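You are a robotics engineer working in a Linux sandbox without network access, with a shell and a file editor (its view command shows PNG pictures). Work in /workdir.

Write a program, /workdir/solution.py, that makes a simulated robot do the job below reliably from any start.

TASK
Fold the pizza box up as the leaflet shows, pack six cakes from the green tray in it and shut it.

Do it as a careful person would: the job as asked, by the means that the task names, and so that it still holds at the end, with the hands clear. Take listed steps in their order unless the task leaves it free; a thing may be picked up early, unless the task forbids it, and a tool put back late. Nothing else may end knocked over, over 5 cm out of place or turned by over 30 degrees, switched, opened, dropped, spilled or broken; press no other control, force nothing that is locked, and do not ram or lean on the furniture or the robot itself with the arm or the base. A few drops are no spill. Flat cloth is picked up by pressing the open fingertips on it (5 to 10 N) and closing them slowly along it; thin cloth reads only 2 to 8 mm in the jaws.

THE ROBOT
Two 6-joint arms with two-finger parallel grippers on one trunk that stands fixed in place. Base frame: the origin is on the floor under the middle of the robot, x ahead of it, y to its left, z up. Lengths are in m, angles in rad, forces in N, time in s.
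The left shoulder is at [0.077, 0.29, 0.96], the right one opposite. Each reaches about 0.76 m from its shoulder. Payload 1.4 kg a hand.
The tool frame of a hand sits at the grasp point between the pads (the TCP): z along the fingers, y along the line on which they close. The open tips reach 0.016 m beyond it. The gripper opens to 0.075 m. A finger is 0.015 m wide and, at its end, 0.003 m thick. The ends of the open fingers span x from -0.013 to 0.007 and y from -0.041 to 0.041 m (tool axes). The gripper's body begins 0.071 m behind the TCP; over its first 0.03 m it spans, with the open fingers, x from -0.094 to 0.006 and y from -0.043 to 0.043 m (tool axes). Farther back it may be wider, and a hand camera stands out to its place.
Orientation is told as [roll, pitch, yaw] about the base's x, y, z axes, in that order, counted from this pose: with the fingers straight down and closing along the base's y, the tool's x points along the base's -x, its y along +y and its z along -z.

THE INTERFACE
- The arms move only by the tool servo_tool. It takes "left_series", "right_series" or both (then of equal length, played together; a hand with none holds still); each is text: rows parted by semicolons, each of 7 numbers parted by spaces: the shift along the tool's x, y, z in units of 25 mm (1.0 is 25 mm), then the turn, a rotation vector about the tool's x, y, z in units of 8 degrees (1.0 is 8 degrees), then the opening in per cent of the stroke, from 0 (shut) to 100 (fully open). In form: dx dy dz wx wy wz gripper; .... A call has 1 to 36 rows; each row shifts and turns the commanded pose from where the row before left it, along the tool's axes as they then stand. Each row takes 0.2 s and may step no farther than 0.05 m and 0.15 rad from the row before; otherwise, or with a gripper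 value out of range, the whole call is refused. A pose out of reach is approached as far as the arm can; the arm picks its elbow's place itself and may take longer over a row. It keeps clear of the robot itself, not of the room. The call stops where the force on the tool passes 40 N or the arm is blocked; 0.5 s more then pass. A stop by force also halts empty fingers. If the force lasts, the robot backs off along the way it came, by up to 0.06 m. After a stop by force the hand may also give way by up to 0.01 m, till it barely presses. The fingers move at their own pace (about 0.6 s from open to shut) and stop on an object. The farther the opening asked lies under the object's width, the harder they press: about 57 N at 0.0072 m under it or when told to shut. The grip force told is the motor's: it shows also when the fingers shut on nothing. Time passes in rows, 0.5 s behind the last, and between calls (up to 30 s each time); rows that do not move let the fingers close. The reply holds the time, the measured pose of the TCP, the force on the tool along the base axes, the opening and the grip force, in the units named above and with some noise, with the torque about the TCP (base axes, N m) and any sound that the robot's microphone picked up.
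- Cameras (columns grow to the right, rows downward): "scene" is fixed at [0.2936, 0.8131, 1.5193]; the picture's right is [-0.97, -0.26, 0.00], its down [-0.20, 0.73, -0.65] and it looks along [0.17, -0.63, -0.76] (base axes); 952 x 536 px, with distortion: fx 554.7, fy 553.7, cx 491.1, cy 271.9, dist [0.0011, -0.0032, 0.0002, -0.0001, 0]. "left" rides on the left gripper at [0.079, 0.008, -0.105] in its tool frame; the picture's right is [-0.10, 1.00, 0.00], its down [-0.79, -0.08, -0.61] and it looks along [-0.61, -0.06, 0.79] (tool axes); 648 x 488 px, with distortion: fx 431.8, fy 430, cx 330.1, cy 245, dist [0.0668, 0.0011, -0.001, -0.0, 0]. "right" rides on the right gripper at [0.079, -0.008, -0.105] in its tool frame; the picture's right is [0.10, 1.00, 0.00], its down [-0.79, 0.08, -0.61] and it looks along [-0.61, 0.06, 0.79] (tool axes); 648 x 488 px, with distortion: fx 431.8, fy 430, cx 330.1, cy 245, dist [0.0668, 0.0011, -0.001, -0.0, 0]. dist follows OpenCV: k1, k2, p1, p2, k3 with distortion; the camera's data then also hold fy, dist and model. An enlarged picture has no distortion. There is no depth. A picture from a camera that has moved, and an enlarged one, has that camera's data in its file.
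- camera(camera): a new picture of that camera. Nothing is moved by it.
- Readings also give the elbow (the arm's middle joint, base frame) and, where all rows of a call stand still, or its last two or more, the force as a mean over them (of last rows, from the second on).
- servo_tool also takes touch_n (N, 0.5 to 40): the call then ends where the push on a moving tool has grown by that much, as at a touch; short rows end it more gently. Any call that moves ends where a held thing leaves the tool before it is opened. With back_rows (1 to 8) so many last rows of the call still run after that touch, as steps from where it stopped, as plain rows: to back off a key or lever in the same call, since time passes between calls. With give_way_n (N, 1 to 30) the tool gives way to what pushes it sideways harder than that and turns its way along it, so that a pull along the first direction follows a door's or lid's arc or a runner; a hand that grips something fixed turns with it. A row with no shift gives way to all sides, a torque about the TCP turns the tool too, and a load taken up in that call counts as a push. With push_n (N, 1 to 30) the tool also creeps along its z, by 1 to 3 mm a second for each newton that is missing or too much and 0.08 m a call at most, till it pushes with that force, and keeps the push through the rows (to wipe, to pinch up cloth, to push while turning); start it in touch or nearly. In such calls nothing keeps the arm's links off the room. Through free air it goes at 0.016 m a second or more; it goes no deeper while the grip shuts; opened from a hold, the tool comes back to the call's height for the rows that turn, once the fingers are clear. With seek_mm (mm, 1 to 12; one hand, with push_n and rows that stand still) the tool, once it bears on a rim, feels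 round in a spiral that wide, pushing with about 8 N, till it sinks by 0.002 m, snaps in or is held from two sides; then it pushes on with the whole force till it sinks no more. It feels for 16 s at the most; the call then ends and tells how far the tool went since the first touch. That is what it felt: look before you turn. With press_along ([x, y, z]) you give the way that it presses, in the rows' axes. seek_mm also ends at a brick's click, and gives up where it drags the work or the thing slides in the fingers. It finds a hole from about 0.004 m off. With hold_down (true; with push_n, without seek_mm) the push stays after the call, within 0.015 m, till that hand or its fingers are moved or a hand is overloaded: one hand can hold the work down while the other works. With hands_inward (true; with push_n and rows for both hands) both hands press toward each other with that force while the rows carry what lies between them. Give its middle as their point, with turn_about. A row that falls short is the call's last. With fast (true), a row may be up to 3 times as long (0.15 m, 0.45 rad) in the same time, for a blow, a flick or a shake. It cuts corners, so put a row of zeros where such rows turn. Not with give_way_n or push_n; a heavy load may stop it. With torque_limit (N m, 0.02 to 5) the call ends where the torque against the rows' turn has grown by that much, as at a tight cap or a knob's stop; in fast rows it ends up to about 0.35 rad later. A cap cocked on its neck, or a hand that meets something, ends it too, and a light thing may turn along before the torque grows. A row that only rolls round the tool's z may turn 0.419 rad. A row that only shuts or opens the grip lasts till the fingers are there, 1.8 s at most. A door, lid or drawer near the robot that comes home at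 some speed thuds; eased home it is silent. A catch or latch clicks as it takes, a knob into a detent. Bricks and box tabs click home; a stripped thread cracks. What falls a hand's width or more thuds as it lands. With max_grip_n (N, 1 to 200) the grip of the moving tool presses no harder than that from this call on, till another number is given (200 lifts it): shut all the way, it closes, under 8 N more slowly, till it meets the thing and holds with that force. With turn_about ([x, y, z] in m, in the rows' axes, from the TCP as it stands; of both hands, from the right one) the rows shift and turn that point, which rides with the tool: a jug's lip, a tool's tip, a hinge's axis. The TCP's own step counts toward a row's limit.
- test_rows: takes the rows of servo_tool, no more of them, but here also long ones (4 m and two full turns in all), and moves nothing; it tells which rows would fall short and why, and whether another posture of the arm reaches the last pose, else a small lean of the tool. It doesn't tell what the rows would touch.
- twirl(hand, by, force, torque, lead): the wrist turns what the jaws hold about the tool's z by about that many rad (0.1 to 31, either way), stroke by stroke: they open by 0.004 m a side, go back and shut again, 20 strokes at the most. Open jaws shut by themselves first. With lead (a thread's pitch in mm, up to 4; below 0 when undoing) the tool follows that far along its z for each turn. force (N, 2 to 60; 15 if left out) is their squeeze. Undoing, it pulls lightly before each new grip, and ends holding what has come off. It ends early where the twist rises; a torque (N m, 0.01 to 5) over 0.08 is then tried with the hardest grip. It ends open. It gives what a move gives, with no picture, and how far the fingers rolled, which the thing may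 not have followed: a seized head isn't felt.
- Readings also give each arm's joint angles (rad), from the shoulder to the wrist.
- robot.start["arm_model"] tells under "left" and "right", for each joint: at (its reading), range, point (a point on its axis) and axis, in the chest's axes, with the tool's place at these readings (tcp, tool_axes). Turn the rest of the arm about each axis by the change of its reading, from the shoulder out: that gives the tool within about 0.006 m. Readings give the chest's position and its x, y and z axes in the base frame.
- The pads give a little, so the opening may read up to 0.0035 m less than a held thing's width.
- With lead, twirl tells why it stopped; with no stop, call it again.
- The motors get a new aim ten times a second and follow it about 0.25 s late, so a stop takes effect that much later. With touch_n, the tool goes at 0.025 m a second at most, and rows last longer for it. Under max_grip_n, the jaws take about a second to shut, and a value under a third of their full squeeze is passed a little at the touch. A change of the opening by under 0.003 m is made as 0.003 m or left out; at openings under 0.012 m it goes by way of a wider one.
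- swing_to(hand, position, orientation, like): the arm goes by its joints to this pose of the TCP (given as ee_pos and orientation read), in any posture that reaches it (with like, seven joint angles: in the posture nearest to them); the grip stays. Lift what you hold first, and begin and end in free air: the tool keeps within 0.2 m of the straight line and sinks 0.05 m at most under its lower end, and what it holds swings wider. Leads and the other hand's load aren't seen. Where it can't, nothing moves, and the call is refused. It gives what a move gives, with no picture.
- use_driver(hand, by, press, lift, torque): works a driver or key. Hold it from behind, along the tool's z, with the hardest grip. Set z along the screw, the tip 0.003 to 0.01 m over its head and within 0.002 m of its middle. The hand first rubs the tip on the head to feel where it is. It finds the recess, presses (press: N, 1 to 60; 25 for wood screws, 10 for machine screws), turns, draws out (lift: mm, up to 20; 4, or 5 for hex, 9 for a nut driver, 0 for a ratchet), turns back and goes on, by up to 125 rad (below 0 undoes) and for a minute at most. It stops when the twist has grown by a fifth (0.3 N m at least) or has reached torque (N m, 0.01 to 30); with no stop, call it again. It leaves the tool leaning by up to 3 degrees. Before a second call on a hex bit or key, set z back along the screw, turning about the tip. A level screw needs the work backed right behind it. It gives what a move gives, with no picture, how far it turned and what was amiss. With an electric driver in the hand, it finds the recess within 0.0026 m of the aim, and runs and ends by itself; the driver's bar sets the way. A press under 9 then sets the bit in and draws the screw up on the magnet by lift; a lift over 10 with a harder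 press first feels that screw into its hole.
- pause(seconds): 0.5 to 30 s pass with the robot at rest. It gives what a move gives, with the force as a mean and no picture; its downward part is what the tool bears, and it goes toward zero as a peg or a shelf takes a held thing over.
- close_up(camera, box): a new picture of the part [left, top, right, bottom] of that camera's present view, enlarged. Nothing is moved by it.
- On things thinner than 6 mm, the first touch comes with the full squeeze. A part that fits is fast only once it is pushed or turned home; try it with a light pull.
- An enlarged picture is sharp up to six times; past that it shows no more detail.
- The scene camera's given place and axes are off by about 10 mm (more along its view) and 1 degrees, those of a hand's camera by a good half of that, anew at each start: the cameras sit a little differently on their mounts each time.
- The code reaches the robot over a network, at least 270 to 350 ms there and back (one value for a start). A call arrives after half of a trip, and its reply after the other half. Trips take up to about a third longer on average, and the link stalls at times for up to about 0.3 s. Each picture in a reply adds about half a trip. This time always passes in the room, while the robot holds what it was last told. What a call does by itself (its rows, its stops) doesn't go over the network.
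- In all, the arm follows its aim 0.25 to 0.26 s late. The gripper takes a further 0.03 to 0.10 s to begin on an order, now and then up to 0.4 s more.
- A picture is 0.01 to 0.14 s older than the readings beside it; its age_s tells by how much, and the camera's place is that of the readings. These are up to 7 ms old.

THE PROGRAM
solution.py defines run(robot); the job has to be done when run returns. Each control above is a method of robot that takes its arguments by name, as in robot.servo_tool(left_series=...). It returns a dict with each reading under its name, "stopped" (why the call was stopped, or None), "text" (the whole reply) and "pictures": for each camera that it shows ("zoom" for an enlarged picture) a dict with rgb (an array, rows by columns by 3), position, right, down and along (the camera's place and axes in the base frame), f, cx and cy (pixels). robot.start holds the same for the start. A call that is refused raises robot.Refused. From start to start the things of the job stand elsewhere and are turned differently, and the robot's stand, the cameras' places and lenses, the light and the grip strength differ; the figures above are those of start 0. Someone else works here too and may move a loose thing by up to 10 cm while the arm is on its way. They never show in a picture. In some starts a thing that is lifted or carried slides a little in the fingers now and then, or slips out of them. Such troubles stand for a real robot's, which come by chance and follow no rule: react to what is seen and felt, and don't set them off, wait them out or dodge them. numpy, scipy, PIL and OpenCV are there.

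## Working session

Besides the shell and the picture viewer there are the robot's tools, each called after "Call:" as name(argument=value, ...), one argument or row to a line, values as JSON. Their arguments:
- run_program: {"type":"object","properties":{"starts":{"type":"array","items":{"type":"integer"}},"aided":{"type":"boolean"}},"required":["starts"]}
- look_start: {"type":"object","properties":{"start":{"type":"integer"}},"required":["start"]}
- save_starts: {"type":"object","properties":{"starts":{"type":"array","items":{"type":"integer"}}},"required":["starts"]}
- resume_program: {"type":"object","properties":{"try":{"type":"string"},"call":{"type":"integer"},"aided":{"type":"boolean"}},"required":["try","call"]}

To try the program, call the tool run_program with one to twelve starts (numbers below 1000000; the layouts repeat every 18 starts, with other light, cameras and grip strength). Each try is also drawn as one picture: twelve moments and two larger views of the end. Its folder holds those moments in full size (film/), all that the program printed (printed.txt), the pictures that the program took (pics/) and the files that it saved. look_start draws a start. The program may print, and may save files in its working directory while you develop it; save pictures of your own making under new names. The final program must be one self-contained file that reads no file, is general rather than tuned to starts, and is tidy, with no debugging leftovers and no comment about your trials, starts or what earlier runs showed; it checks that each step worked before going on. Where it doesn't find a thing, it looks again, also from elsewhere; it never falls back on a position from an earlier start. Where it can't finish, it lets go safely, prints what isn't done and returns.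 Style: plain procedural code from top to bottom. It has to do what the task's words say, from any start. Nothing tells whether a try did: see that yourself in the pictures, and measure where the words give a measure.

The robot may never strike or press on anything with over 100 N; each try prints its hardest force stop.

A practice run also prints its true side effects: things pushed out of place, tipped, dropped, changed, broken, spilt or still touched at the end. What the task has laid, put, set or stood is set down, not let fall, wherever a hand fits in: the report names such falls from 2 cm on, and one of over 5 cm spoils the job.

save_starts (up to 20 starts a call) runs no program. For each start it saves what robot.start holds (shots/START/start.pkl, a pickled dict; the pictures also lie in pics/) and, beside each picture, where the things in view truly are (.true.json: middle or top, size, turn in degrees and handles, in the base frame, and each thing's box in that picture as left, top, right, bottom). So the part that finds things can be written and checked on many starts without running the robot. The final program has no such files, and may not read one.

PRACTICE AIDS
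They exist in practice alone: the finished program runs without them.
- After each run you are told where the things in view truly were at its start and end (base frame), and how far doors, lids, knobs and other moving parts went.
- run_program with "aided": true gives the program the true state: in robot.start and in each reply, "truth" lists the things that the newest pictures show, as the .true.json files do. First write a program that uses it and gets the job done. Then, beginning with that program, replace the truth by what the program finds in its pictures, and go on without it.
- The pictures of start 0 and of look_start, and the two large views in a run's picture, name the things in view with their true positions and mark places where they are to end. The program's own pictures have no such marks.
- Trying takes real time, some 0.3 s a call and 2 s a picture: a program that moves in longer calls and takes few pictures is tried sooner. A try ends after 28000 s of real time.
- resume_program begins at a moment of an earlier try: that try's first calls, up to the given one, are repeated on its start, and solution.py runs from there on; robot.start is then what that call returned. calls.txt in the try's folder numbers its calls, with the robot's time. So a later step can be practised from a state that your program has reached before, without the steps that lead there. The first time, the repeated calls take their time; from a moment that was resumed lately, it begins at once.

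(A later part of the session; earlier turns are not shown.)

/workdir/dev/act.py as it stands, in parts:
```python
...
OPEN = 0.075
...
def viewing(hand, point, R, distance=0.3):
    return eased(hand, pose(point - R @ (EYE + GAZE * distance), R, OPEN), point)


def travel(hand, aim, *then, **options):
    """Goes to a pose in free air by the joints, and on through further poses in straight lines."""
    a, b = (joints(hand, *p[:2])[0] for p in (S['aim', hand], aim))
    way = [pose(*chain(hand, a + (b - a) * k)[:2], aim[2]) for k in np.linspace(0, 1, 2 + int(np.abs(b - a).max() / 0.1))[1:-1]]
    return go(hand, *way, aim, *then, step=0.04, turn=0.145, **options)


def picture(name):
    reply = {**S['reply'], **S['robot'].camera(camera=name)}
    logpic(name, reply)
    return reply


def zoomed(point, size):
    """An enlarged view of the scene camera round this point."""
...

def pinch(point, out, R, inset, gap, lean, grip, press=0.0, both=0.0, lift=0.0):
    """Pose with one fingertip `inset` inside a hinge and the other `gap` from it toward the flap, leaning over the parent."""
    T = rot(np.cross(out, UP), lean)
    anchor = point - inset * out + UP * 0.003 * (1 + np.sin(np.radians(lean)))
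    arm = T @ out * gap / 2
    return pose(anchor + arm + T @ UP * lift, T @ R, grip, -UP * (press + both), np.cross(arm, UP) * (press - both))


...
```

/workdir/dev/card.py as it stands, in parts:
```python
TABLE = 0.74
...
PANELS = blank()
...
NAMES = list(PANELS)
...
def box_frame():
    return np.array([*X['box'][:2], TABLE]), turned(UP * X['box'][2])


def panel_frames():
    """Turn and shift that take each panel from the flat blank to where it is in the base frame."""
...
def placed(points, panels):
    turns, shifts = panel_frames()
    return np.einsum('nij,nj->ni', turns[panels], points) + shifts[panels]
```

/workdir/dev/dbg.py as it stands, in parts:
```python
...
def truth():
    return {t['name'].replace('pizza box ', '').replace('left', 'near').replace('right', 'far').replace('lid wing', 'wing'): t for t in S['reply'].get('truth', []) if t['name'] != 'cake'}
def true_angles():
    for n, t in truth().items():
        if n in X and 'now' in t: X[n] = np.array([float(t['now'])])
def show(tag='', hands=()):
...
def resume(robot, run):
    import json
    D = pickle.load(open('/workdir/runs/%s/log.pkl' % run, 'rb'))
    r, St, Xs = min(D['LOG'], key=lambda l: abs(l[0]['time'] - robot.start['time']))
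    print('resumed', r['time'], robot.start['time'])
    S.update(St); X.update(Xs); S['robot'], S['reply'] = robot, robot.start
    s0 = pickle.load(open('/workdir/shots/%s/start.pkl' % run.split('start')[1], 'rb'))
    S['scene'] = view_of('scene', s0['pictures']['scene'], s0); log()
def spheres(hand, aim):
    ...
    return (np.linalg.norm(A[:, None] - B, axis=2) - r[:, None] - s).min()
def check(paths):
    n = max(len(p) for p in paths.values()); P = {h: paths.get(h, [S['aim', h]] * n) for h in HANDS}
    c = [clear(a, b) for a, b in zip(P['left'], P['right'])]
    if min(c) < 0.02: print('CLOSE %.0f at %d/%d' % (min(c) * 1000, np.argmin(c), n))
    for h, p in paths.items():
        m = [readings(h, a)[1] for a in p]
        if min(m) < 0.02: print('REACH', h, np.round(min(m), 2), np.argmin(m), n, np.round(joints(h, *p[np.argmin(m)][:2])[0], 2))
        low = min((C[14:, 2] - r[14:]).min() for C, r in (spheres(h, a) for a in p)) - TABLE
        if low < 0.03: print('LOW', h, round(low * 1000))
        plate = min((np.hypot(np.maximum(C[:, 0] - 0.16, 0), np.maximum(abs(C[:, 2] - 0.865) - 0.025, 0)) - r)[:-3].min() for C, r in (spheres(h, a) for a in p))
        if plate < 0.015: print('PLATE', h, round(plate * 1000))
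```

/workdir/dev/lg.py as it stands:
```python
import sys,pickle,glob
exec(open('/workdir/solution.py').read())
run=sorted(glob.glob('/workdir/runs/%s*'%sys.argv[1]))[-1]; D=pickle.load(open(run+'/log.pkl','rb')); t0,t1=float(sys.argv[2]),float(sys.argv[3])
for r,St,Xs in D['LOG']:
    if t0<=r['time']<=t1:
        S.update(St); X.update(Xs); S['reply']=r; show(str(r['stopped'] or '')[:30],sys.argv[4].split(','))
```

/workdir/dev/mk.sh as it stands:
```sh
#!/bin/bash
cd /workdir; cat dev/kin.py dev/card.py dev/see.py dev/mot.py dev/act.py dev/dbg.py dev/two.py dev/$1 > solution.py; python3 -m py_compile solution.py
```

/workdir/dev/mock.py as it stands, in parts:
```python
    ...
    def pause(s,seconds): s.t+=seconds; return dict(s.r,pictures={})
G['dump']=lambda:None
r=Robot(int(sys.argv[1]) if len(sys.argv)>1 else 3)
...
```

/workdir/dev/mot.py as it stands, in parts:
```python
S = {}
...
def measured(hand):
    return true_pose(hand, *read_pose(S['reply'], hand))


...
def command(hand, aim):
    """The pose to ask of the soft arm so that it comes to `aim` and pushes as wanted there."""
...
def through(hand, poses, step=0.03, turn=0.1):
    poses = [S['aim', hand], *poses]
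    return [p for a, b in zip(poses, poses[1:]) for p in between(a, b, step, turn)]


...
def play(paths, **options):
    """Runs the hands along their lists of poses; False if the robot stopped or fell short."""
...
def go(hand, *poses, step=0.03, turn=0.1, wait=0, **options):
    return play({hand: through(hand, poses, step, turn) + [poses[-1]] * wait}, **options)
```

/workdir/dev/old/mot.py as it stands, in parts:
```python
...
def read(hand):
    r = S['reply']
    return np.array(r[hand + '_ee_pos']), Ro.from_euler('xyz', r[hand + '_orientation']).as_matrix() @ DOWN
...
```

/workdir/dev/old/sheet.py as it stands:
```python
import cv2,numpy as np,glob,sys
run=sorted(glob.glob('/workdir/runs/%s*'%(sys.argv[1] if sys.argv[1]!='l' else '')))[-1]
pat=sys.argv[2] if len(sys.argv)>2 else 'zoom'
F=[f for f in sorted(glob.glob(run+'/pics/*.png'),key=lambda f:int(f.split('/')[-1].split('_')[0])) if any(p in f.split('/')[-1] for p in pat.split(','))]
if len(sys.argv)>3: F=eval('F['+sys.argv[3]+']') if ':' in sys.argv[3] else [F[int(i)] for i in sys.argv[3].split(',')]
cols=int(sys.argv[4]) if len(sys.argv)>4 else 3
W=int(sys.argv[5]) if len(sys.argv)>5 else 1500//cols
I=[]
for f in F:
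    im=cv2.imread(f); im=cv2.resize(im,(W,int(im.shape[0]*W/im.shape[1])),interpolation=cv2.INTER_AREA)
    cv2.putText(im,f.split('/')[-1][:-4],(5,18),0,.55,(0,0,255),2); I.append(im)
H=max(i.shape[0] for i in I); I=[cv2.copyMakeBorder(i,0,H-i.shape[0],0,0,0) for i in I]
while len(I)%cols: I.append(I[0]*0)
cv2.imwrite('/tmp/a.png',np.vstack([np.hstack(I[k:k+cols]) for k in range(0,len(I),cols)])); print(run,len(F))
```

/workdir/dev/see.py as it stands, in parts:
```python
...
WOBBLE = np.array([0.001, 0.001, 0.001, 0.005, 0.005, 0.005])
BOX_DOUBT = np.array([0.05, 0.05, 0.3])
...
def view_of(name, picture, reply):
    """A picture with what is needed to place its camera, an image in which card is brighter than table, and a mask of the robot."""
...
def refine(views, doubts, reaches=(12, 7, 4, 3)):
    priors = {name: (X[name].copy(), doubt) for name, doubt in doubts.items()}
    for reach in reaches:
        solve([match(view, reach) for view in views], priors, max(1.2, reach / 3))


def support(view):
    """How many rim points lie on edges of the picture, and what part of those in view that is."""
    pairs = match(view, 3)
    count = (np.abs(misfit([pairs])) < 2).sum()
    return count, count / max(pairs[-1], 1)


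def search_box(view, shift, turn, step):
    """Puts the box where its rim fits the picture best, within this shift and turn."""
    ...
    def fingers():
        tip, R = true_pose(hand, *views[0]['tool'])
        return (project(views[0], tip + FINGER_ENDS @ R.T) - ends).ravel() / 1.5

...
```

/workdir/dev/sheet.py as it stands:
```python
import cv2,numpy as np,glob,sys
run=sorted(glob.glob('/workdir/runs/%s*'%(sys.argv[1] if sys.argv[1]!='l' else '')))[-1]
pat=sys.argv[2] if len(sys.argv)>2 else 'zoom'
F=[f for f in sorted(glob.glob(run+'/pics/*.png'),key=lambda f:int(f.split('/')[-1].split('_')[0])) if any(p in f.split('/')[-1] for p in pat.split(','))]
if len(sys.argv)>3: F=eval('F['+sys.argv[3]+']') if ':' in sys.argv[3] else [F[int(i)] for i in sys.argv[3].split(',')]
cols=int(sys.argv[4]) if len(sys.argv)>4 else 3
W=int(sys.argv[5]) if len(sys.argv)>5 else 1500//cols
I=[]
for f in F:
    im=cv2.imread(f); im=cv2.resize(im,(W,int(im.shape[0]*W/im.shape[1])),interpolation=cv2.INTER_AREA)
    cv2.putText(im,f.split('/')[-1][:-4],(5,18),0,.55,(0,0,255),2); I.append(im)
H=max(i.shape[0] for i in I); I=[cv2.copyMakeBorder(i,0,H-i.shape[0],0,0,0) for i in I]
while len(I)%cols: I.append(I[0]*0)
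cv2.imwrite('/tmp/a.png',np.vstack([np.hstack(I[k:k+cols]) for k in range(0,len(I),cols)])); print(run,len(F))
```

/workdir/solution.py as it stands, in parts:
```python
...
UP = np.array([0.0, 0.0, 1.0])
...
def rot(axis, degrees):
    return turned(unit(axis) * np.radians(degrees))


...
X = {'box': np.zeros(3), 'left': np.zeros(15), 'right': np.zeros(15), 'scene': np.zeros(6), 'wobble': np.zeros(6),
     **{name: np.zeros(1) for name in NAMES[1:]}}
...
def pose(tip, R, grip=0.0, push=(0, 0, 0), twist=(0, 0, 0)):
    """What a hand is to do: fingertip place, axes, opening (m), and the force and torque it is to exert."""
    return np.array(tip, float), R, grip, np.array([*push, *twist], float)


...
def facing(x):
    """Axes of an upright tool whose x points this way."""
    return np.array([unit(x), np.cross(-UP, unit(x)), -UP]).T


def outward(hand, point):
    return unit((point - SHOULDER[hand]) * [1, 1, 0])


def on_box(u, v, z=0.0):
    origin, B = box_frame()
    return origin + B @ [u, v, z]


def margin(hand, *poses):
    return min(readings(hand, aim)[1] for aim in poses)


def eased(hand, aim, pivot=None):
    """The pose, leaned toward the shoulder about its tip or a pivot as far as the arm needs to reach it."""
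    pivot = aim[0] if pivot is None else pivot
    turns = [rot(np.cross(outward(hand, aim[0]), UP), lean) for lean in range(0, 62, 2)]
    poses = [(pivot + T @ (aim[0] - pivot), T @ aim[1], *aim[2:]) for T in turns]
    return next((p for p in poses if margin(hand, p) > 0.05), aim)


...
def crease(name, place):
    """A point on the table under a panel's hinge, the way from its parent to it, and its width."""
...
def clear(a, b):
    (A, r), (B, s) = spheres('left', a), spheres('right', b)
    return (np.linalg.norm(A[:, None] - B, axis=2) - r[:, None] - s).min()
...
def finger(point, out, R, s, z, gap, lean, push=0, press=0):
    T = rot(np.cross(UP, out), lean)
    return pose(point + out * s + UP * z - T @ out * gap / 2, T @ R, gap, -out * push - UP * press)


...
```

Call:
resume_program(
  try="021_start3",
  call=45,
  aided=true,
)

```text
start 3: the program ran to its end; ended at 194 s after 25 calls; force stops 0; side effects: none; picture: runs/023_start3/film.png
truly, at the start (base frame, m): pizza box middle [0.435, 0.186, 0.741], turned 6.0 degrees; cake middle [0.452, -0.251, 0.758], turned -1.0 degrees; pizza box inside top [0.435, 0.188, 0.743], turned 6.0 degrees; cake middle [0.454, -0.173, 0.758], turned -1.0 degrees; cake middle [0.376, -0.093, 0.758], turned -1.0 degrees; cake middle [0.374, -0.171, 0.758], turned -1.0 degrees; cake middle [0.372, -0.249, 0.758], turned -1.0 degrees; cake middle [0.456, -0.095, 0.758], turned -1.0 degrees; green tray middle [0.414, -0.172, 0.747], turned -1.0 degrees; pizza box left front ear middle [0.32, 0.066, 0.741], turned to -0.0 degrees (shut 90.0, open 0.0); pizza box left side middle [0.308, 0.173, 0.741], turned to 0.0 degrees (shut 90.0, open 0.0); pizza box front wall middle [0.446, 0.08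, 0.741], turned to -0.0 degrees (shut 90.0, open 0.0); pizza box wall top middle [0.449, 0.051, 0.741], turned to -0.0 degrees (shut 90.0, open 0.0); pizza box left back ear middle [0.297, 0.279, 0.741], turned to 0.0 degrees (shut 90.0, open 0.0); pizza box inner wall middle [0.452, 0.023, 0.741], turned to -0.0 degrees (shut 90.0, open 0.0); pizza box back wall middle [0.424, 0.293, 0.741], turned to -0.0 degrees (shut 90.0, open 0.0)
truly, at the end (base frame, m): pizza box middle [0.412, 0.237, 0.741], turned 9.0 degrees; cake middle [0.452, -0.251, 0.758], turned -1.0 degrees; pizza box inside top [0.412, 0.239, 0.743], turned 9.0 degrees; cake middle [0.454, -0.173, 0.758], turned -1.0 degrees; cake middle [0.456, -0.095, 0.758], turned -1.0 degrees; pizza box left side middle [0.287, 0.217, 0.742], turned to 0.0 degrees (shut 90.0, open 0.0); pizza box front wall middle [0.429, 0.131, 0.742], turned to 0.7 degrees (shut 90.0, open 0.0); pizza box wall top middle [0.433, 0.102, 0.742], turned to -0.0 degrees (shut 90.0, open 0.0); pizza box left back ear middle [0.271, 0.323, 0.742], turned to 0.3 degrees (shut 90.0, open 0.0); pizza box inner wall middle [0.438, 0.074, 0.742], turned to -0.0 degrees (shut 90.0, open 0.0); pizza box back wall middle [0.396, 0.343, 0.742], turned to 0.0 degrees (shut 90.0, open 0.0); pizza box left lid wing middle [0.265, 0.429, 0.742], turned to 1.4 degrees (shut 90.0, open 0.0); pizza box right side middle [0.538, 0.256, 0.742], turned to 0.1 degrees (shut 90.0, open 0.0); pizza box right front ear middle [0.554, 0.15, 0.742], turned to 0.1 degrees (shut 90.0, open 0.0); pizza box lid flap middle [0.366, 0.54, 0.742], turned to -0.1 degrees (shut 90.0, open 0.0); pizza box right back ear middle [0.522, 0.362, 0.742], turned to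 0.2 degrees (shut 90.0, open 0.0)
truly, parts that move: pizza box left front ear turns from 90 (shut) to 0 (open) degrees: -0 at the start, -0 to 0.3 on the way, 0.3 at the end; pizza box left side turns from 90 (shut) to 0 (open) degrees: 0 at the start, -0.1 to 10 on the way, 0 at the end; pizza box front wall turns from 90 (shut) to 0 (open) degrees: -0 at the start, -0 to 1.8 on the way, 0.7 at the end; pizza box wall top turns from 90 (shut) to 0 (open) degrees: -0 at the start, -0 to -0 on the way, -0 at the end; pizza box left back ear turns from 90 (shut) to 0 (open) degrees: 0 at the start, 0 to 0.3 on the way, 0.3 at the end; pizza box inner wall turns from 90 (shut) to 0 (open) degrees: -0 at the start, -0 to -0 on the way, -0 at the end; pizza box back wall turns from 90 (shut) to 0 (open) degrees: -0 at the start, -0 to 2.7 on the way, 0 at the end; pizza box left lid wing turns from 90 (shut) to 0 (open) degrees: 0.1 at the start, 0.1 to 1.5 on the way, 1.4 at the end
resumed 126.0 126.0
hold 15
down box (5, 7.0) A 0.4 tip [56.9 -1.6] F [2. 7.]
push box (5, 7.0) A 0.4 tip [49.7 -1. ] F [7. 2.]
arc14 box (4, 7.0) A 0.6 tip [48.7  6.4] F [ 6. -2.]
arc35 box (3, 7.0) A 3.4 tip [48.7 18.9] F [ 4. -2.]
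over box (-1, 9.0) A 11.9 tip [37.3 52.1] F [11.  0.]
up box (0, 9.0) A -0.2 tip [-0.1 87.4] F [-1. -2.]
hold 20
CLOSE 13 at 12/15
  >> right hand out of reach, approached as far as the arm can: row 11 (row 11: the arm would meet the other arm; short by 0.023 m and 0.07 rad)
down box (0, 9.0) A -0.1 tip [54.8  4. ] F [-1.  9.]
push box (0, 9.0) A -0.1 tip [48.5  3.8] F [9. 7.]
arc14 box (0, 9.0) A 0.0 tip [ 0.1 16.6] F [-2. -0.]
arc35 box (0, 9.0) A 0.0 tip [16.2 21.8] F [3. 0.]
CLOSE 13 at 10/12
over box (0, 9.0) A 0.0 tip [-35.8  13.8] F [-1. -0.]
CLOSE 13 at 0/8
  >> right hand out of reach, approached as far as the arm can: row 8 (row 8: the arm would meet the other arm; short by 0.008 m and 0.017 rad)
up box (0, 9.0) A 0.0 tip [-0.3 68.3] F [-1. -0.]
CLOSE 16 at 1/12
  >> right hand out of reach, approached as far as the arm can: row 1 (row 1: the arm would meet the other arm; short by 0.043 m and 0.122 rad)
end t=194 box [0.412, 0.237] 9.0/0 FW=1 NW=1
```

```bash
cd /workdir; cat > /tmp/s.py <<'E'
import itertools
exec(open('/workdir/solution.py').read())
def hp(hand,u,v,lean,roll):
    point = on_box(u, v, 0.003); out = outward(hand, point)
    return eased(hand, pose(point, rot(np.cross(out, UP), lean) @ rot(UP, roll) @ facing(-out)))
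for yaw in (5,20):
 boxes=[(0.39,0.18),(0.39,0.28),(0.44,0.18),(0.44,0.31)]
 for name,w,h in (('near side','right','left'),('near side','left','right'),('far side','left','right')):
    res={}
    for box in boxes:
     X['box']=np.array([box[0],box[1],np.radians(yaw)])
     for place in (-0.06,-0.03,0.0,0.04):
      point,out,width=crease(name,place)
      for s in (-1,1):
        R=facing(s*np.cross(out,UP))
        W=[eased(w,finger(point,out,R,*a),point+out*a[0]+UP*a[1]) for a in ((0.058,0,0.035,8),(-0.003,0.035,0.02,12))]
        if margin(w,*W)<0.04: continue
        for dv,lean,roll in itertools.product((-0.025,0.025),(0,20),(-80,0,80)):
            H=hp(h,0.055*(1 if name[0]=='n' else -1),place+dv,lean,roll)
            if margin(h,H)<0.04: continue
            c=min(clear(*((a,H) if w=='left' else (H,a))) for a in W)
            res.setdefault((place,s,dv,lean,roll),[]).append((round(c*1000),round(np.degrees(np.arccos(-W[0][1][2,2]))),round(np.degrees(np.arccos(-H[1][2,2])))))
    for k,v in sorted(res.items(),key=lambda kv:(-len(kv[1]),-min(kv[1])[0]))[:2]: print(yaw,name,w,k,v)
E
python3 /tmp/s.py
```

```text
5 near side right (-0.03, -1, 0.025, 0, 80) [(48, 8, 0), (45, 21, 0), (44, 8, 0), (56, 31, 0)]
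5 near side right (0.0, -1, 0.025, 0, 80) [(43, 9, 0), (38, 26, 0), (51, 11, 0), (52, 36, 0)]
5 near side left (-0.06, 1, -0.025, 0, 0) [(6, 8, 18), (3, 8, 34), (-10, 8, 26), (7, 8, 48)]
5 near side left (-0.06, 1, -0.025, 20, 0) [(9, 8, 20), (3, 8, 34), (-10, 8, 26), (7, 8, 48)]
5 far side left (-0.06, 1, -0.025, 20, -80) [(76, 8, 20), (69, 8, 20), (79, 4, 20), (78, 1, 24)]
5 far side left (0.0, 1, -0.025, 20, -80) [(71, 8, 20), (69, 8, 22), (76, 2, 20), (97, 0, 36)]
20 near side right (0.0, -1, 0.025, 0, 80) [(45, 8, 0), (54, 18, 0), (48, 8, 0), (67, 28, 0)]
20 near side right (0.0, -1, -0.025, 0, 80) [(52, 8, 0), (44, 18, 0), (42, 8, 0), (55, 28, 0)]
20 near side left (0.0, 1, -0.025, 20, -80) [(-2, 8, 22), (-23, 8, 44), (-16, 8, 30), (-8, 8, 68)]
20 near side left (-0.06, 1, -0.025, 0, -80) [(-5, 8, 16), (-17, 8, 34), (-22, 8, 24), (-26, 8, 50)]
20 far side left (0.0, 1, -0.025, 20, -80) [(91, 8, 20), (88, 8, 22), (94, 6, 20), (113, 4, 34)]
20 far side left (0.04, 1, -0.025, 20, -80) [(87, 8, 20), (96, 8, 28), (91, 8, 20), (120, 4, 40)]
```

```bash
cd /workdir; python3 - <<'E'
s=open('/workdir/dev/dbg.py').read()
s=s.replace("        plate = min(","""        turns, shifts = panel_frames(); worst = (9,)
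        for i, a in enumerate(p):
            C, r = spheres(h, a); pick = [k for k in range(24) if k not in (0, 1, 2, 3, 7, 8, 9, 10)]; C, r = C[pick], r[pick]
            for k, nm in enumerate(NAMES):
                L = (C - shifts[k]) @ turns[k]; o = (PANELS[nm][1][:, :2] * 1000).astype(np.float32)
                d = [np.hypot(max(0, -cv2.pointPolygonTest(o, (float(l[0] * 1000), float(l[1] * 1000)), True)) / 1000, l[2]) for l in L] - r
                worst = min(worst, (d.min(), nm, i, pick[d.argmin()]))
        if worst[0] < 0.006: print('CARD', h, round(worst[0] * 1000), *worst[1:], n)
        plate = min(""")
s=s.replace("def check(paths):\n","MOCK = False\ndef check(paths):\n    if not MOCK: return\n")
s=s.replace("if min(c) < 0.02:","if min(c) < 0.03:")
s=s.replace("def true_angles():\n","def true_angles():\n    if MOCK: return\n")
open('/workdir/dev/dbg.py','w').write(s)
s=open('/workdir/dev/mock.py').read()
s=s.replace("G['dump']=lambda:None","G['dump']=lambda:None; G['MOCK']=True; G['show']=G['info']=lambda t='',*a:print('-',t)")
open('/workdir/dev/mock.py','w').write(s)
s=open('/workdir/dev/act.py').read()
s=s[:s.index("def pinch(")].rstrip()+"\n"
open('/workdir/dev/act.py','w').write(s)
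E
cat > dev/two.py <<'E'


PARK = {'left': np.array([0.24, 0.5, 0.92]), 'right': np.array([0.3, -0.15, 0.9])}


def park(hand):
    travel(hand, pose(PARK[hand], facing(-outward(hand, PARK[hand])), S['aim', hand][2]))


def raised(hand, aim, height):
    return eased(hand, pose([*aim[0][:2], TABLE + height], aim[1], aim[2]))


def lift(hand, height=0.1):
    aim = pose(*S['aim', hand][:3])
    go(hand, aim, raised(hand, aim, height))


def hold(hand, u, v, lean, roll):
    """Presses the base down on the table with the shut fingers."""
    point = on_box(u, v, 0.003)
    out = outward(hand, point)
    aim = eased(hand, pose(point, rot(np.cross(out, UP), lean) @ rot(UP, roll) @ facing(-out)))
    travel(hand, raised(hand, aim, 0.1), raised(hand, aim, 0.018))
    force = min(18, 1.0 / np.linalg.norm(command(hand, pose(*aim[:3], -UP * 10))[0] - command(hand, aim)[0]))
    return go(hand, aim, pose(*aim[:3], -UP * force), step=0.006)


def finger(point, out, R, s, z, gap, lean, push=0.0, press=0.0):
    """Pose with the outer fingertip at s beyond a hinge and z over the table, leaning away from the base."""
    T = rot(np.cross(UP, out), lean)
    return pose(point + out * s + UP * z - T @ out * gap / 2, T @ R, gap, -out * push - UP * press)


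def catch(hand, holder, name, place, sign, width, then, force=7):
    """Lifts a flap that lies flat: a fingertip presses on its edge and carries it up, then pushes it on through the given places."""
    point, out, _ = crease(name, place)
    R = facing(sign * np.cross(out, UP))
    at = lambda s, z, *rest: eased(hand, finger(point, out, R, s, z, *rest), point + out * s + UP * z)
    gap = 0.035
    first = at(width + 0.009, 0, gap, 8)
    travel(hand, raised(hand, first, 0.1), raised(hand, first, 0.012))
    path = through(hand, [first, at(width + 0.009, 0, gap, 8, 0, 4), at(width, 0, gap, 8, 2, 4), at(width, 0, gap, 8, force, 3)], 0.004)
    path += path[-1:]
    for z in (0.002, 0.004, 0.007, *np.arange(0.011, width * 0.6, 0.004 + width / 50)):
        angle = np.arcsin(z / width)
        push = np.interp(angle, (0.35, 0.7), (force, 3))
        path.append(at(width * np.cos(angle), z, gap, 8, push * np.cos(angle), push * np.sin(angle) + np.interp(z, (0, 0.004), (2, -1))))
    held = S['aim', holder]
    backing = lambda path: [pose(*held[:3], held[3][:3] - out * (aim[3][:3] @ out) / 2) for aim in path]
    play({hand: path, holder: backing(path)}); info('caught', hand, name)
    path = through(hand, [at(*place) for place in then], 0.01)
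    play({hand: path + path[-1:], holder: backing(path)}); info('over', hand, name)
    return at


def pinch(point, out, R, inset, gap, lean, press=0.0, lift=0.0):
    """Pose with one fingertip on the base, `inset` inside a hinge, and the other `gap` from it, leaning over the base."""
    T = rot(np.cross(out, UP), lean)
    anchor = point - inset * out + UP * 0.003 * (1 + np.sin(np.radians(lean)))
    arm = T @ out * gap / 2
    return pose(anchor + arm + T @ UP * lift, T @ R, gap, -UP * press, np.cross(arm, UP) * press)


def overbend(hand, name, place, peak):
    """Bends a raised side to the peak angle: one finger stands on the base while the other closes over the flap."""
    point, out, width = crease(name, place)
    inset = min(0.036, OPEN - 0.007 - width * np.cos(np.radians(X[name][0])))
    R = max((facing(sign * np.cross(out, UP)) for sign in (-1, 1)), key=lambda R: margin(hand, *(pinch(point, out, R, inset, 0.05, lean) for lean in (0, 40))))
    at = lambda *a, **k: pinch(point, out, R, inset, *a, **k)
    top = next((lean for lean in range(46, 30, -2) if margin(hand, at(0.03, lean)) > 0.03), 30)
    travel(hand, raised(hand, at(OPEN, 4), 0.1), at(OPEN, 4, lift=0.012))
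    go(hand, at(OPEN, 4), at(OPEN, 4, 10), step=0.005); info('down', hand, name)
    gap = lambda angle, lean: (inset * np.sin(np.radians(angle)) + 0.003) / np.sin(np.radians(angle - lean))
    path = [at(g, 4, 10) for g in np.linspace(OPEN, inset + 0.008, 6)]
    path += [at(gap(85 + lean, lean), lean, 10) for lean in np.linspace(8, top, 9)]
    path += [at(gap(peak, top), top, 10)] * 4
    play({hand: path}); info('peak %d %.0f' % (top, inset * 1000), hand, name)
    play({hand: [at(gap(90 + top, top) + 0.004, top, 8)] + [at(inset + 0.012, lean, 6) for lean in np.linspace(top, 4, 7)] + [at(0.06, 2)] * 2})
    lift(hand)


def fold_ear(hand, name, peak):
    """Takes an ear of a raised side by its faces and turns it in about its hinge."""
    k = NAMES.index(name)
    outline = PANELS[name][1]
    hinge = placed(outline[:2], [k, k])
    axis = UP * np.sign(hinge[1, 2] - hinge[0, 2])
    pivot = np.array([*hinge[hinge[:, 2].argmax(), :2], TABLE + 0.028])
    straight = box_frame()[1][:, 1] * np.sign(outline[0, 1])

    def at(sign, angle, gap):
        along = rot(axis, angle) @ straight
        return pose(pivot + along * (0.046 if sign > 0 else 0.034), facing(sign * along), gap)

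    now = X[name][0]
    sign = max((-1, 1), key=lambda sign: margin(hand, *(at(sign, angle, 0) for angle in np.linspace(now, peak, 6))))
    travel(hand, raised(hand, at(sign, now, 0.03), 0.1), at(sign, now, 0.03), wait=1)
    go(hand, at(sign, now, 0), wait=2, max_grip_n=20); info('grip %d' % sign, hand, name)
    go(hand, *(at(sign, angle, 0) for angle in np.linspace(now, peak, 20)), turn=0.14, wait=2); info('peak', hand, name)
    go(hand, *(at(sign, angle, 0) for angle in np.linspace(peak, peak - 52, 8)), turn=0.14)
    go(hand, at(sign, peak - 52, 0.022), wait=2)
    lift(hand)


def look(hand='left', u=0.0, v=0.0, roll=0):
    point = on_box(u, v)
    travel(hand, viewing(hand, point, rot(UP, roll) @ facing(-outward(hand, point))), wait=1)
    r = picture(hand); true_angles()
    view = view_of(hand, r['pictures'][hand], r)
    search_box(view, 0.02, 0.08, 0.004); refine([view], {'box': BOX_DOUBT, 'wobble': WOBBLE}, (10, 6, 3))
    show('look %s %.2f' % (np.round(X['box'] * [1000, 1000, 57.3], 1), support(view)[1])); X['wobble'] = np.zeros(6)


def info(tag, hand, name):
    r = S['reply']; p, R = measured(hand); o, B = box_frame(); T = truth(); point, out, _ = crease(name, 0)
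    tips = sorted([((p + R[:, 1] * s * r[hand + '_grip_width'] / 2 - point) @ np.array([out, UP]).T * 1000) for s in (-1, 1)], key=lambda t: t[0])
    show('%s %s %s F%s' % (tag, tips[0].round(0), tips[1].round(0), np.round(np.array([out, UP]) @ r[hand + '_wrist_force'])))
E
cat > dev/e8.py <<'E'


def run(robot):
    resume(robot, '021_start3'); look()
    up = [(0.025, 0.028, 0.03, 8, 2), (-0.002, 0.034, 0.02, 10, 1.5)]
    hold('left', 0.055, 0.005, 0, 80)
    at = catch('right', 'left', 'near side', -0.02, -1, 0.051, up)
    go('right', at(0.012, 0.04, 0.035, 8), at(0.025, 0.09, 0.035, 8), step=0.015); X['near side'][0] = 48
    park('right'); lift('left'); look()
    park('left'); hold('right', -0.055, -0.045, 20, -80)
    at = catch('left', 'right', 'far side', -0.02, 1, 0.051, up)
    go('left', at(0.012, 0.04, 0.035, 8), at(0.025, 0.09, 0.035, 8), step=0.015); X['far side'][0] = 48
    lift('right'); park('right'); look()
    for name in ('far side', 'near side'):
        overbend('left', name, 0, 143); X[name][0] = 88
    look()
E
sh dev/mk.sh e8.py; python3 dev/mock.py 3 45
```

```text
resumed 126.0 126.0
- look [412.4 229.4   6.6] 0.84
CLOSE 3 at 12/16
- caught
- over
CLOSE 26 at 4/5
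- look [411.2 228.8   6.6] 0.85
- caught
- over
- look [410.5 229.2   6.5] 0.84
- down
- peak 46 34
- down
- peak 46 34
- look [408.  231.1   6.1] 0.62
mock: time 235 calls 31 pics 4
```

```bash
cd /workdir; sed -i 's/travel(hand, raised(hand, first, 0.1), raised(hand, first, 0.012))/travel(hand, raised(hand, first, 0.05), raised(hand, first, 0.012))/; s/\[0.3, -0.15, 0.9\]/[0.3, -0.1, 0.86]/' dev/two.py; sed -i "s/at(0.025, 0.09, 0.035, 8), step=0.015); X\['near/at(0.025, 0.07, 0.035, 8), step=0.015); X['near/" dev/e8.py; sh dev/mk.sh e8.py; python3 dev/mock.py 3 45 | grep -v '^- '
```

```text
resumed 126.0 126.0
mock: time 234 calls 31 pics 4
```

Call:
resume_program(
  try="021_start3",
  call=45,
  aided=true,
)

```text
start 3: the program ran to its end; ended at 235 s after 35 calls; force stops 0; side effects: none; picture: runs/024_start3/film.png
truly, at the start (base frame, m): pizza box middle [0.435, 0.186, 0.741], turned 6.0 degrees; cake middle [0.452, -0.251, 0.758], turned -1.0 degrees; pizza box inside top [0.435, 0.188, 0.743], turned 6.0 degrees; cake middle [0.454, -0.173, 0.758], turned -1.0 degrees; cake middle [0.376, -0.093, 0.758], turned -1.0 degrees; cake middle [0.374, -0.171, 0.758], turned -1.0 degrees; cake middle [0.372, -0.249, 0.758], turned -1.0 degrees; cake middle [0.456, -0.095, 0.758], turned -1.0 degrees; green tray middle [0.414, -0.172, 0.747], turned -1.0 degrees; pizza box left front ear middle [0.32, 0.066, 0.741], turned to -0.0 degrees (shut 90.0, open 0.0); pizza box left side middle [0.308, 0.173, 0.741], turned to 0.0 degrees (shut 90.0, open 0.0); pizza box front wall middle [0.446, 0.08, 0.741], turned to -0.0 degrees (shut 90.0, open 0.0); pizza box wall top middle [0.449, 0.051, 0.741], turned to -0.0 degrees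 (shut 90.0, open 0.0); pizza box left back ear middle [0.297, 0.279, 0.741], turned to 0.0 degrees (shut 90.0, open 0.0); pizza box inner wall middle [0.452, 0.023, 0.741], turned to -0.0 degrees (shut 90.0, open 0.0); pizza box back wall middle [0.424, 0.293, 0.741], turned to -0.0 degrees (shut 90.0, open 0.0)
truly, at the end (base frame, m): pizza box middle [0.412, 0.232, 0.741], turned 9.0 degrees; cake middle [0.452, -0.251, 0.758], turned -1.0 degrees; pizza box inside top [0.412, 0.234, 0.743], turned 9.0 degrees; cake middle [0.454, -0.173, 0.758], turned -1.0 degrees; cake middle [0.376, -0.093, 0.758], turned -1.0 degrees; cake middle [0.374, -0.171, 0.758], turned -1.0 degrees; cake middle [0.372, -0.249, 0.758], turned -1.0 degrees; cake middle [0.456, -0.095, 0.758], turned -1.0 degrees; green tray middle [0.414, -0.172, 0.747], turned -1.0 degrees; pizza box back wall middle [0.396, 0.338, 0.741], turned to 0.0 degrees (shut 90.0, open 0.0); pizza box left side middle [0.287, 0.213, 0.742], turned to 0.8 degrees (shut 90.0, open 0.0); pizza box front wall middle [0.429, 0.126, 0.741], turned to 0.0 degrees (shut 90.0, open 0.0); pizza box left back ear middle [0.271, 0.319, 0.742], turned to 0.3 degrees (shut 90.0, open 0.0); pizza box wall top middle [0.433, 0.098, 0.742], turned to 0.0 degrees (shut 90.0, open 0.0); pizza box right side middle [0.538, 0.252, 0.742], turned to 0.1 degrees (shut 90.0, open 0.0); pizza box left front ear middle [0.303, 0.107, 0.742], turned to 0.2 degrees (shut 90.0, open 0.0)
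truly, parts that move: pizza box left front ear turns from 90 (shut) to 0 (open) degrees: -0 at the start, -0 to 0.2 on the way, 0.2 at the end; pizza box left side turns from 90 (shut) to 0 (open) degrees: 0 at the start, 0 to 0.9 on the way, 0.8 at the end; pizza box front wall turns from 90 (shut) to 0 (open) degrees: -0 at the start, -0 to 0.1 on the way, 0 at the end; pizza box wall top turns from 90 (shut) to 0 (open) degrees: -0 at the start, -0 to -0 on the way, 0 at the end; pizza box left back ear turns from 90 (shut) to 0 (open) degrees: 0 at the start, 0 to 0.3 on the way, 0.3 at the end; pizza box inner wall turns from 90 (shut) to 0 (open) degrees: -0 at the start, -0 to -0 on the way, 0 at the end; pizza box back wall turns from 90 (shut) to 0 (open) degrees: -0 at the start, -0 to 0.1 on the way, 0 at the end; pizza box left lid wing turns from 90 (shut) to 0 (open) degrees: 0.1 at the start, 0.1 to 0.3 on the way, 0.3 at the end
resumed 126.0 126.0
look [411.5 230.1   6.5] 0.93 t=129 box [0.417, 0.234] 7.0/0 
caught [-12.  30.] [21. 20.] F[-1.  0.] t=144 box [0.417, 0.234] 7.0/0 
over [-30.  42.] [-11.  35.] F[-0. -0.] t=147 box [0.417, 0.234] 7.0/0 
  >> right hand out of reach, approached as far as the arm can: row 4 (row 4: the arm would meet the other arm; short by 0.011 m and 0.0 rad)
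look [411.5 229.3   6.5] 0.95 t=158 box [0.417, 0.234] 7.0/0 
caught [14. 13.] [49.  9.] F[ 3. -2.] t=178 box [0.414, 0.235] 8.0/0 FS=8
over [-34.  33.] [-15.  29.] F[ 4. -0.] t=180 box [0.413, 0.235] 8.0/0 NS=1
look [409.4 231.2   7.8] 0.94 t=193 box [0.413, 0.235] 8.0/0 NS=1
down [-19.   0.] [55.  5.] F[ 0. 10.] t=200 box [0.413, 0.235] 8.0/0 
peak 46 17 [-18.   4.] [-10.  13.] F[ 2. 10.] t=205 box [0.419, 0.236] 9.0/0 NS=1
down [-13.   2.] [62.  8.] F[ 0. 14.] t=220 box [0.417, 0.235] 9.0/0 NS=1
peak 46 17 [-9.  3.] [-1. 12.] F[3. 8.] t=225 box [0.41, 0.233] 9.0/0 NS=1
look [407.5 228.3   8.2] 0.93 t=234 box [0.412, 0.232] 9.0/0 NS=1
```

```bash
cd /workdir; cat > dev/e9.py <<'E'


def slow(hand, holder, name, place, sign, width, force):
    point, out, _ = crease(name, place)
    R = facing(sign * np.cross(out, UP))
    at = lambda s, z, *rest: eased(hand, finger(point, out, R, s, z, *rest), point + out * s + UP * z)
    gap = 0.035
    first = at(width + 0.009, 0, gap, 8)
    held = S['aim', holder]
    backing = lambda path: [pose(*held[:3], held[3][:3] - out * (aim[3][:3] @ out) / 2) for aim in path]
    def do(tag, *poses, step=0.004):
        path = through(hand, poses, step); play({hand: path, holder: backing(path)}); info(tag, hand, name)
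    travel(hand, raised(hand, first, 0.05), raised(hand, first, 0.012))
    do('down', first, at(width + 0.009, 0, gap, 8, 0, 4)); picture(hand); zoomed(on_box(0, 0), 0.1)
    do('push', at(width, 0, gap, 8, 2, 4), at(width, 0, gap, 8, force, 3)); picture(hand); zoomed(on_box(0, 0), 0.1)
    do('z0', at(width, 0, gap, 8, force, -1))
    for z in (0.006, 0.012, 0.02, 0.028):
        do('z%.0f' % (z * 1000), at(np.sqrt(width ** 2 - z ** 2), z, gap, 8, force, -2), step=0.002)
        if z == 0.012: picture(hand); zoomed(on_box(0, 0), 0.1)
    do('over', at(0.025, 0.032, 0.03, 8, 3), at(0, 0.034, 0.025, 8, 1.5), step=0.008)
    do('off', at(0.012, 0.04, 0.035, 8), at(0.035, 0.06, 0.035, 8), step=0.015)


def run(robot):
    resume(robot, '024_start3'); true_angles()
    hold('left', 0.055, 0.005, 0, 80)
    slow('right', 'left', 'near side', -0.02, -1, 0.051, 7)
    park('right'); lift('left'); look()
    park('left'); hold('right', -0.055, -0.045, 20, -80)
    slow('left', 'right', 'far side', -0.02, 1, 0.051, 7)
E
grep -n "" runs/024_start3/calls.txt | sed -n 45,50p; sh dev/mk.sh e9.py; python3 dev/mock.py 3 46 | grep -v '^- '
```

```text
45:45 126.0 s servo_tool
46:46 128.9 s servo_tool
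47:47 129.3 s camera
48:48 133.7 s servo_tool
49:49 136.4 s servo_tool
50:50 140.1 s servo_tool
resumed 128.9 128.9
mock: time 203 calls 28 pics 13
```

Call:
resume_program(
  try="024_start3",
  call=47,
  aided=true,
)

```text
start 3: the program ran to its end; ended at 204 s after 41 calls; force stops 1, the hardest at 40 N; side effects: cake box is still touched; picture: runs/025_start3/film.png
truly, at the start (base frame, m): pizza box middle [0.435, 0.186, 0.741], turned 6.0 degrees; cake middle [0.452, -0.251, 0.758], turned -1.0 degrees; pizza box inside top [0.435, 0.188, 0.743], turned 6.0 degrees; cake middle [0.454, -0.173, 0.758], turned -1.0 degrees; cake middle [0.376, -0.093, 0.758], turned -1.0 degrees; cake middle [0.374, -0.171, 0.758], turned -1.0 degrees; cake middle [0.372, -0.249, 0.758], turned -1.0 degrees; cake middle [0.456, -0.095, 0.758], turned -1.0 degrees; green tray middle [0.414, -0.172, 0.747], turned -1.0 degrees; pizza box left front ear middle [0.32, 0.066, 0.741], turned to -0.0 degrees (shut 90.0, open 0.0); pizza box left side middle [0.308, 0.173, 0.741], turned to 0.0 degrees (shut 90.0, open 0.0); pizza box front wall middle [0.446, 0.08, 0.741], turned to -0.0 degrees (shut 90.0, open 0.0); pizza box wall top middle [0.449, 0.051, 0.741], turned to -0.0 degrees (shut 90.0, open 0.0); pizza box left back ear middle [0.297, 0.279, 0.741], turned to 0.0 degrees (shut 90.0, open 0.0); pizza box inner wall middle [0.452, 0.023, 0.741], turned to -0.0 degrees (shut 90.0, open 0.0); pizza box back wall middle [0.424, 0.293, 0.741], turned to -0.0 degrees (shut 90.0, open 0.0)
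truly, at the end (base frame, m): pizza box middle [0.416, 0.234, 0.741], turned 7.0 degrees; pizza box inside top [0.415, 0.236, 0.743], turned 7.0 degrees; cake middle [0.374, -0.171, 0.758], turned -1.0 degrees; pizza box left side middle [0.289, 0.218, 0.742], turned to 0.6 degrees (shut 90.0, open 0.0); pizza box right side middle [0.542, 0.249, 0.742], turned to 0.2 degrees (shut 90.0, open 0.0); pizza box left front ear middle [0.303, 0.112, 0.742], turned to 0.2 degrees (shut 90.0, open 0.0); pizza box front wall middle [0.429, 0.127, 0.742], turned to 0.1 degrees (shut 90.0, open 0.0); pizza box wall top middle [0.432, 0.099, 0.742], turned to -0.0 degrees (shut 90.0, open 0.0); pizza box right front ear middle [0.555, 0.143, 0.742], turned to 0.1 degrees (shut 90.0, open 0.0); pizza box inner wall middle [0.436, 0.071, 0.742], turned to -0.0 degrees (shut 90.0, open 0.0); pizza box right back ear middle [0.529, 0.355, 0.742], turned to 0.2 degrees (shut 90.0, open 0.0); pizza box left back ear middle [0.277, 0.324, 0.742], turned to 0.3 degrees (shut 90.0, open 0.0); pizza box back wall middle [0.403, 0.34, 0.741], turned to 0.0 degrees (shut 90.0, open 0.0); pizza box leaflet middle [0.732, 0.211, 0.873], turned -91.0 degrees; pizza box right lid wing middle [0.505, 0.459, 0.742], turned to 0.0 degrees (shut 90.0, open 0.0); pizza box lid middle [0.39, 0.442, 0.742], turned to -0.0 degrees (shut 90.0, open 0.0)
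truly, parts that move: pizza box left front ear turns from 90 (shut) to 0 (open) degrees: -0 at the start, -0 to 0.2 on the way, 0.2 at the end; pizza box left side turns from 90 (shut) to 0 (open) degrees: 0 at the start, 0 to 0.6 on the way, 0.6 at the end; pizza box front wall turns from 90 (shut) to 0 (open) degrees: -0 at the start, -0 to 0.1 on the way, 0.1 at the end; pizza box wall top turns from 90 (shut) to 0 (open) degrees: -0 at the start, -0 to -0 on the way, -0 at the end; pizza box left back ear turns from 90 (shut) to 0 (open) degrees: 0 at the start, 0 to 0.3 on the way, 0.3 at the end; pizza box inner wall turns from 90 (shut) to 0 (open) degrees: -0 at the start, -0 to -0 on the way, -0 at the end; pizza box back wall turns from 90 (shut) to 0 (open) degrees: -0 at the start, -0 to 0.1 on the way, 0 at the end; pizza box left lid wing turns from 90 (shut) to 0 (open) degrees: 0.1 at the start, 0.1 to 0.1 on the way, 0.1 at the end
resumed 128.9 129.3
  >> taken
down [28.  9.] [63.  2.] F[2. 5.] t=142 box [0.417, 0.234] 7.0/0 
push [12. 12.] [46.  3.] F[7. 3.] t=145 box [0.417, 0.234] 7.0/0 
z0 [11. 13.] [46.  4.] F[9. 1.] t=147 box [0.417, 0.234] 7.0/0 
z6 [-9. 28.] [24. 18.] F[ 1. -1.] t=149 box [0.417, 0.234] 7.0/0 
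z12 [-35.  44.] [-3. 31.] F[-2. -1.] t=150 box [0.417, 0.234] 7.0/0 
z20 [-39.  57.] [-6. 44.] F[-1.  1.] t=154 box [0.417, 0.234] 7.0/0 
z28 [-40.  59.] [-8. 45.] F[-3. -1.] t=155 box [0.417, 0.234] 7.0/0 
over [-35.  39.] [-11.  31.] F[-2.  0.] t=157 box [0.417, 0.234] 7.0/0 
  >> right hand out of reach, approached as far as the arm can: row 3 (row 3: the arm would meet the other arm; short by 0.005 m and 0.0 rad)
off [-15.  71.] [18. 61.] F[-0. -0.] t=159 box [0.417, 0.234] 7.0/0 
look [411.4 229.3   6.4] 0.94 t=169 box [0.417, 0.234] 7.0/0 
down [23.  3.] [58. -2.] F[-6.  5.] t=186 box [0.417, 0.234] 7.0/0 
push [15.  4.] [51. -1.] F[8. 2.] t=189 box [0.417, 0.234] 7.0/0 
z0 [15.  6.] [51.  1.] F[ 7. -2.] t=192 box [0.417, 0.234] 7.0/0 FS=2
z6 [15. 10.] [51.  5.] F[ 9. -1.] t=193 box [0.417, 0.234] 7.0/0 FS=6
z12 [15. 13.] [50.  8.] F[ 8. -3.] t=195 box [0.416, 0.234] 7.0/0 FS=9
z20 [14. 18.] [49. 13.] F[10. -2.] t=198 box [0.416, 0.234] 7.0/0 FS=14
  >> stopped in row 4 (right hand): the force on the tool passed its limit at 40 N (the readings are from after the stop); the commanded pose is now the measured one
z28 [15. 24.] [50. 20.] F[-3.  0.] t=200 box [0.416, 0.234] 7.0/0 
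over [-43.  34.] [-17.  29.] F[ 4. -1.] t=202 box [0.416, 0.234] 7.0/0 
off [-2. 66.] [33. 61.] F[-4. -1.] t=204 box [0.416, 0.234] 7.0/0
```

```bash
cd /workdir; python3 dev/lg.py 025 128 205 right,left | cut -c1-200 | sed 's/box \[[^]]*\] [^ ]*//'; ls runs/025_start3/pics/*.png | wc -l; python3 dev/sheet.py 025 right,left 0,1,2,4,5,6 3 520
```

```text
 t=129   | [-162 -415  158] d[-1 -1 -2] r[0 0 0] F[3 1 0] g75 | [-29   6 158] d[-1 -3 -1] r[-1  0  0] F[-2  1 -1] g75
 t=134   | [-163 -415  158] d[-2 -1 -2] r[0 0 0] F[ 1 -1  0] g75 | [53  2 16] d[-2 -3 -2] r[0 0 0] F[-1  0  2] g0
 t=136   | [-163 -415  158] d[-2 -1 -2] r[0 0 0] F[1 0 0] g75 | [51  4 -1] d[-4 -1 -4] r[0 1 0] F[ 0 -1 19] g0
 t=140   | [-147  -21   10] d[-3 -1 -2] r[0 0 0] F[1 1 2] g35 | [52  3 -1] d[-3 -2 -4] r[0 1 0] F[ 0  0 20] g0
 t=142   | [-147  -22    6] d[-3 -1  2] r[0 0 0] F[-2 -3  5] g35 | [52  3 -1] d[-3 -2 -4] r[0 1 0] F[ 0  0 18] g0
 t=145   | [-130  -23    7] d[ 5 -2  4] r[ 0 -1  0] F[-7 -2  3] g36 | [47  2 -2] d[-8 -3 -5] r[0 1 0] F[ 4 -1 18] g0
 t=147   | [-130  -22    8] d[ 5 -2  4] r[ 0 -1  0] F[-9 -2  1] g36 | [47  2 -2] d[-8 -3 -5] r[0 1 0] F[ 4  1 19] g0
 t=149   | [-109  -25   23] d[26 -4 13] r[ 0 -4 -1] F[-1 -1 -1] g35 | [47  2 -2] d[-8 -3 -5] r[-1  1  0] F[ 3  1 22] g0
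 t=150   | [-83 -22  37] d[51 -2 21] r[ 2 -9 -3] F[ 2  2 -1] g35 | [47  2 -2] d[-8 -3 -5] r[-1  1  0] F[ 3  0 20] g0
 t=154   | [-79 -20  50] d[52  0 26] r[ 3 -9 -3] F[1 2 1] g35 | [47  2 -2] d[-8 -3 -5] r[-1  1  0] F[ 3  1 20] g0
 t=155   | [-77 -22  52] d[50 -2 20] r[ 2 -9 -3] F[ 3  6 -1] g35 | [47  2 -2] d[-8 -3 -5] r[-1  1  0] F[ 3  0 19] g0
 t=157   | [-79 -27  35] d[11 -6 -3] r[-1 -2 -1] F[2 4 0] g25 | [51  4 -1] d[-4 -1 -4] r[-1  1  0] F[-1  0 19] g0
 t=159   | [-103  -18   66] d[17  2  1] r[ 2 -2  0] F[0 1 0] g35 | [52  4 -1] d[-3 -1 -4] r[-1  1  0] F[ 0 -1 19] g0
 t=162   | [-155 -316  119] d[-6 -1 -1] r[0 1 0] F[ 2  2 -1] g35 | [52  4 -1] d[-3 -1 -4] r[-1  1  0] F[-1  0 19] g0
 t=165   | [-156 -316  119] d[-6 -2 -1] r[-1  1  0] F[ 2  2 -1] g35 | [ 55   2 100] d[ 0 -3  0] r[-1  0  0] F[ 2  0 -1] g0
 t=169   | [-156 -317  119] d[-7 -2 -1] r[-1  1  0] F[2 1 0] g35 | [-30   6 156] d[-2 -3 -3] r[-1  1  0] F[2 0 0] g74
 t=173   | [-154 -317  119] d[-7 -2 -1] r[-1  1  0] F[1 2 0] g35 | [-142  286  178] d[-1 -2 -2] r[0 0 0] F[2 1 0] g74
 t=177   | [-63 -45  17] d[-8  0 -1] r[0 1 0] F[-1 -2  1] g0 | [-142  286  178] d[-2 -2 -2] r[0 0 0] F[1 1 0] g74
 t=180   | [-65 -49  -1] d[-10  -4  -4] r[-1  1  0] F[-3 -3 16] g0 | [-142  286  178] d[-2 -2 -2] r[0 0 0] F[ 1  1 -1] g74
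 t=184   | [-65 -48  -1] d[-10  -3  -4] r[-1  1  0] F[ 0  0 14] g0 | [143 -21  12] d[-1 -1  0] r[0 0 0] F[-1  0  0] g35
 t=186   | [-65 -48  -1] d[-10  -3  -4] r[-1  1  0] F[ 0 -1 15] g0 | [142 -21   1] d[-2 -1 -2] r[0 0 0] F[-6  1  5] g35
 t=189   | [-61 -49   0] d[-6 -4 -3] r[ 0  1 -1] F[-2 -1 16] g0 | [135 -22   2] d[-1 -2 -1] r[0 0 0] F[8 1 2] g36
 t=192  FS=2 | [-61 -49   0] d[-6 -4 -3] r[ 0  1 -1] F[-3 -1 16] g0 | [135 -22   4] d[-1 -2  1] r[0 0 0] F[ 7  1 -2] g36
 t=193  FS=6 | [-61 -49   0] d[-6 -4 -3] r[ 0  1 -1] F[-3  0 16] g0 | [134 -22   7] d[ 0 -2 -1] r[0 0 0] F[ 9  0 -1] g36
 t=195  FS=9 | [-61 -49   0] d[-6 -4 -3] r[ 0  1 -1] F[-4 -1 17] g0 | [134 -22  10] d[ 0 -2 -4] r[0 0 0] F[ 8  0 -3] g36
 t=198  FS=14 | [-61 -49   0] d[-6 -4 -3] r[ 0  1 -1] F[-4 -3 17] g0 | [133 -22  16] d[ 2 -2 -7] r[0 0 0] F[10  1 -2] g36
stopped in row 4 (right hand): t=200   | [-61 -42   6] d[-6  3  3] r[2 1 0] F[ 1  1 -1] g0 | [134 -22  22] d[ 7 -2 -9] r[ 0 -1  0] F[-3  1  0] g35
 t=202   | [-61 -49  -1] d[-6 -4 -4] r[-1  1  0] F[-4 -1 15] g0 | [ 72 -19  31] d[-17   1  -4] r[0 4 0] F[ 4  0 -1] g26
 t=204   | [-61 -48  -1] d[-6 -3 -4] r[-1  1  0] F[ 0  2 16] g0 | [117 -21  63] d[-2 -1  1] r[-1  1  0] F[-4  0 -1] g35
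14
/workdir/runs/025_start3 6
```

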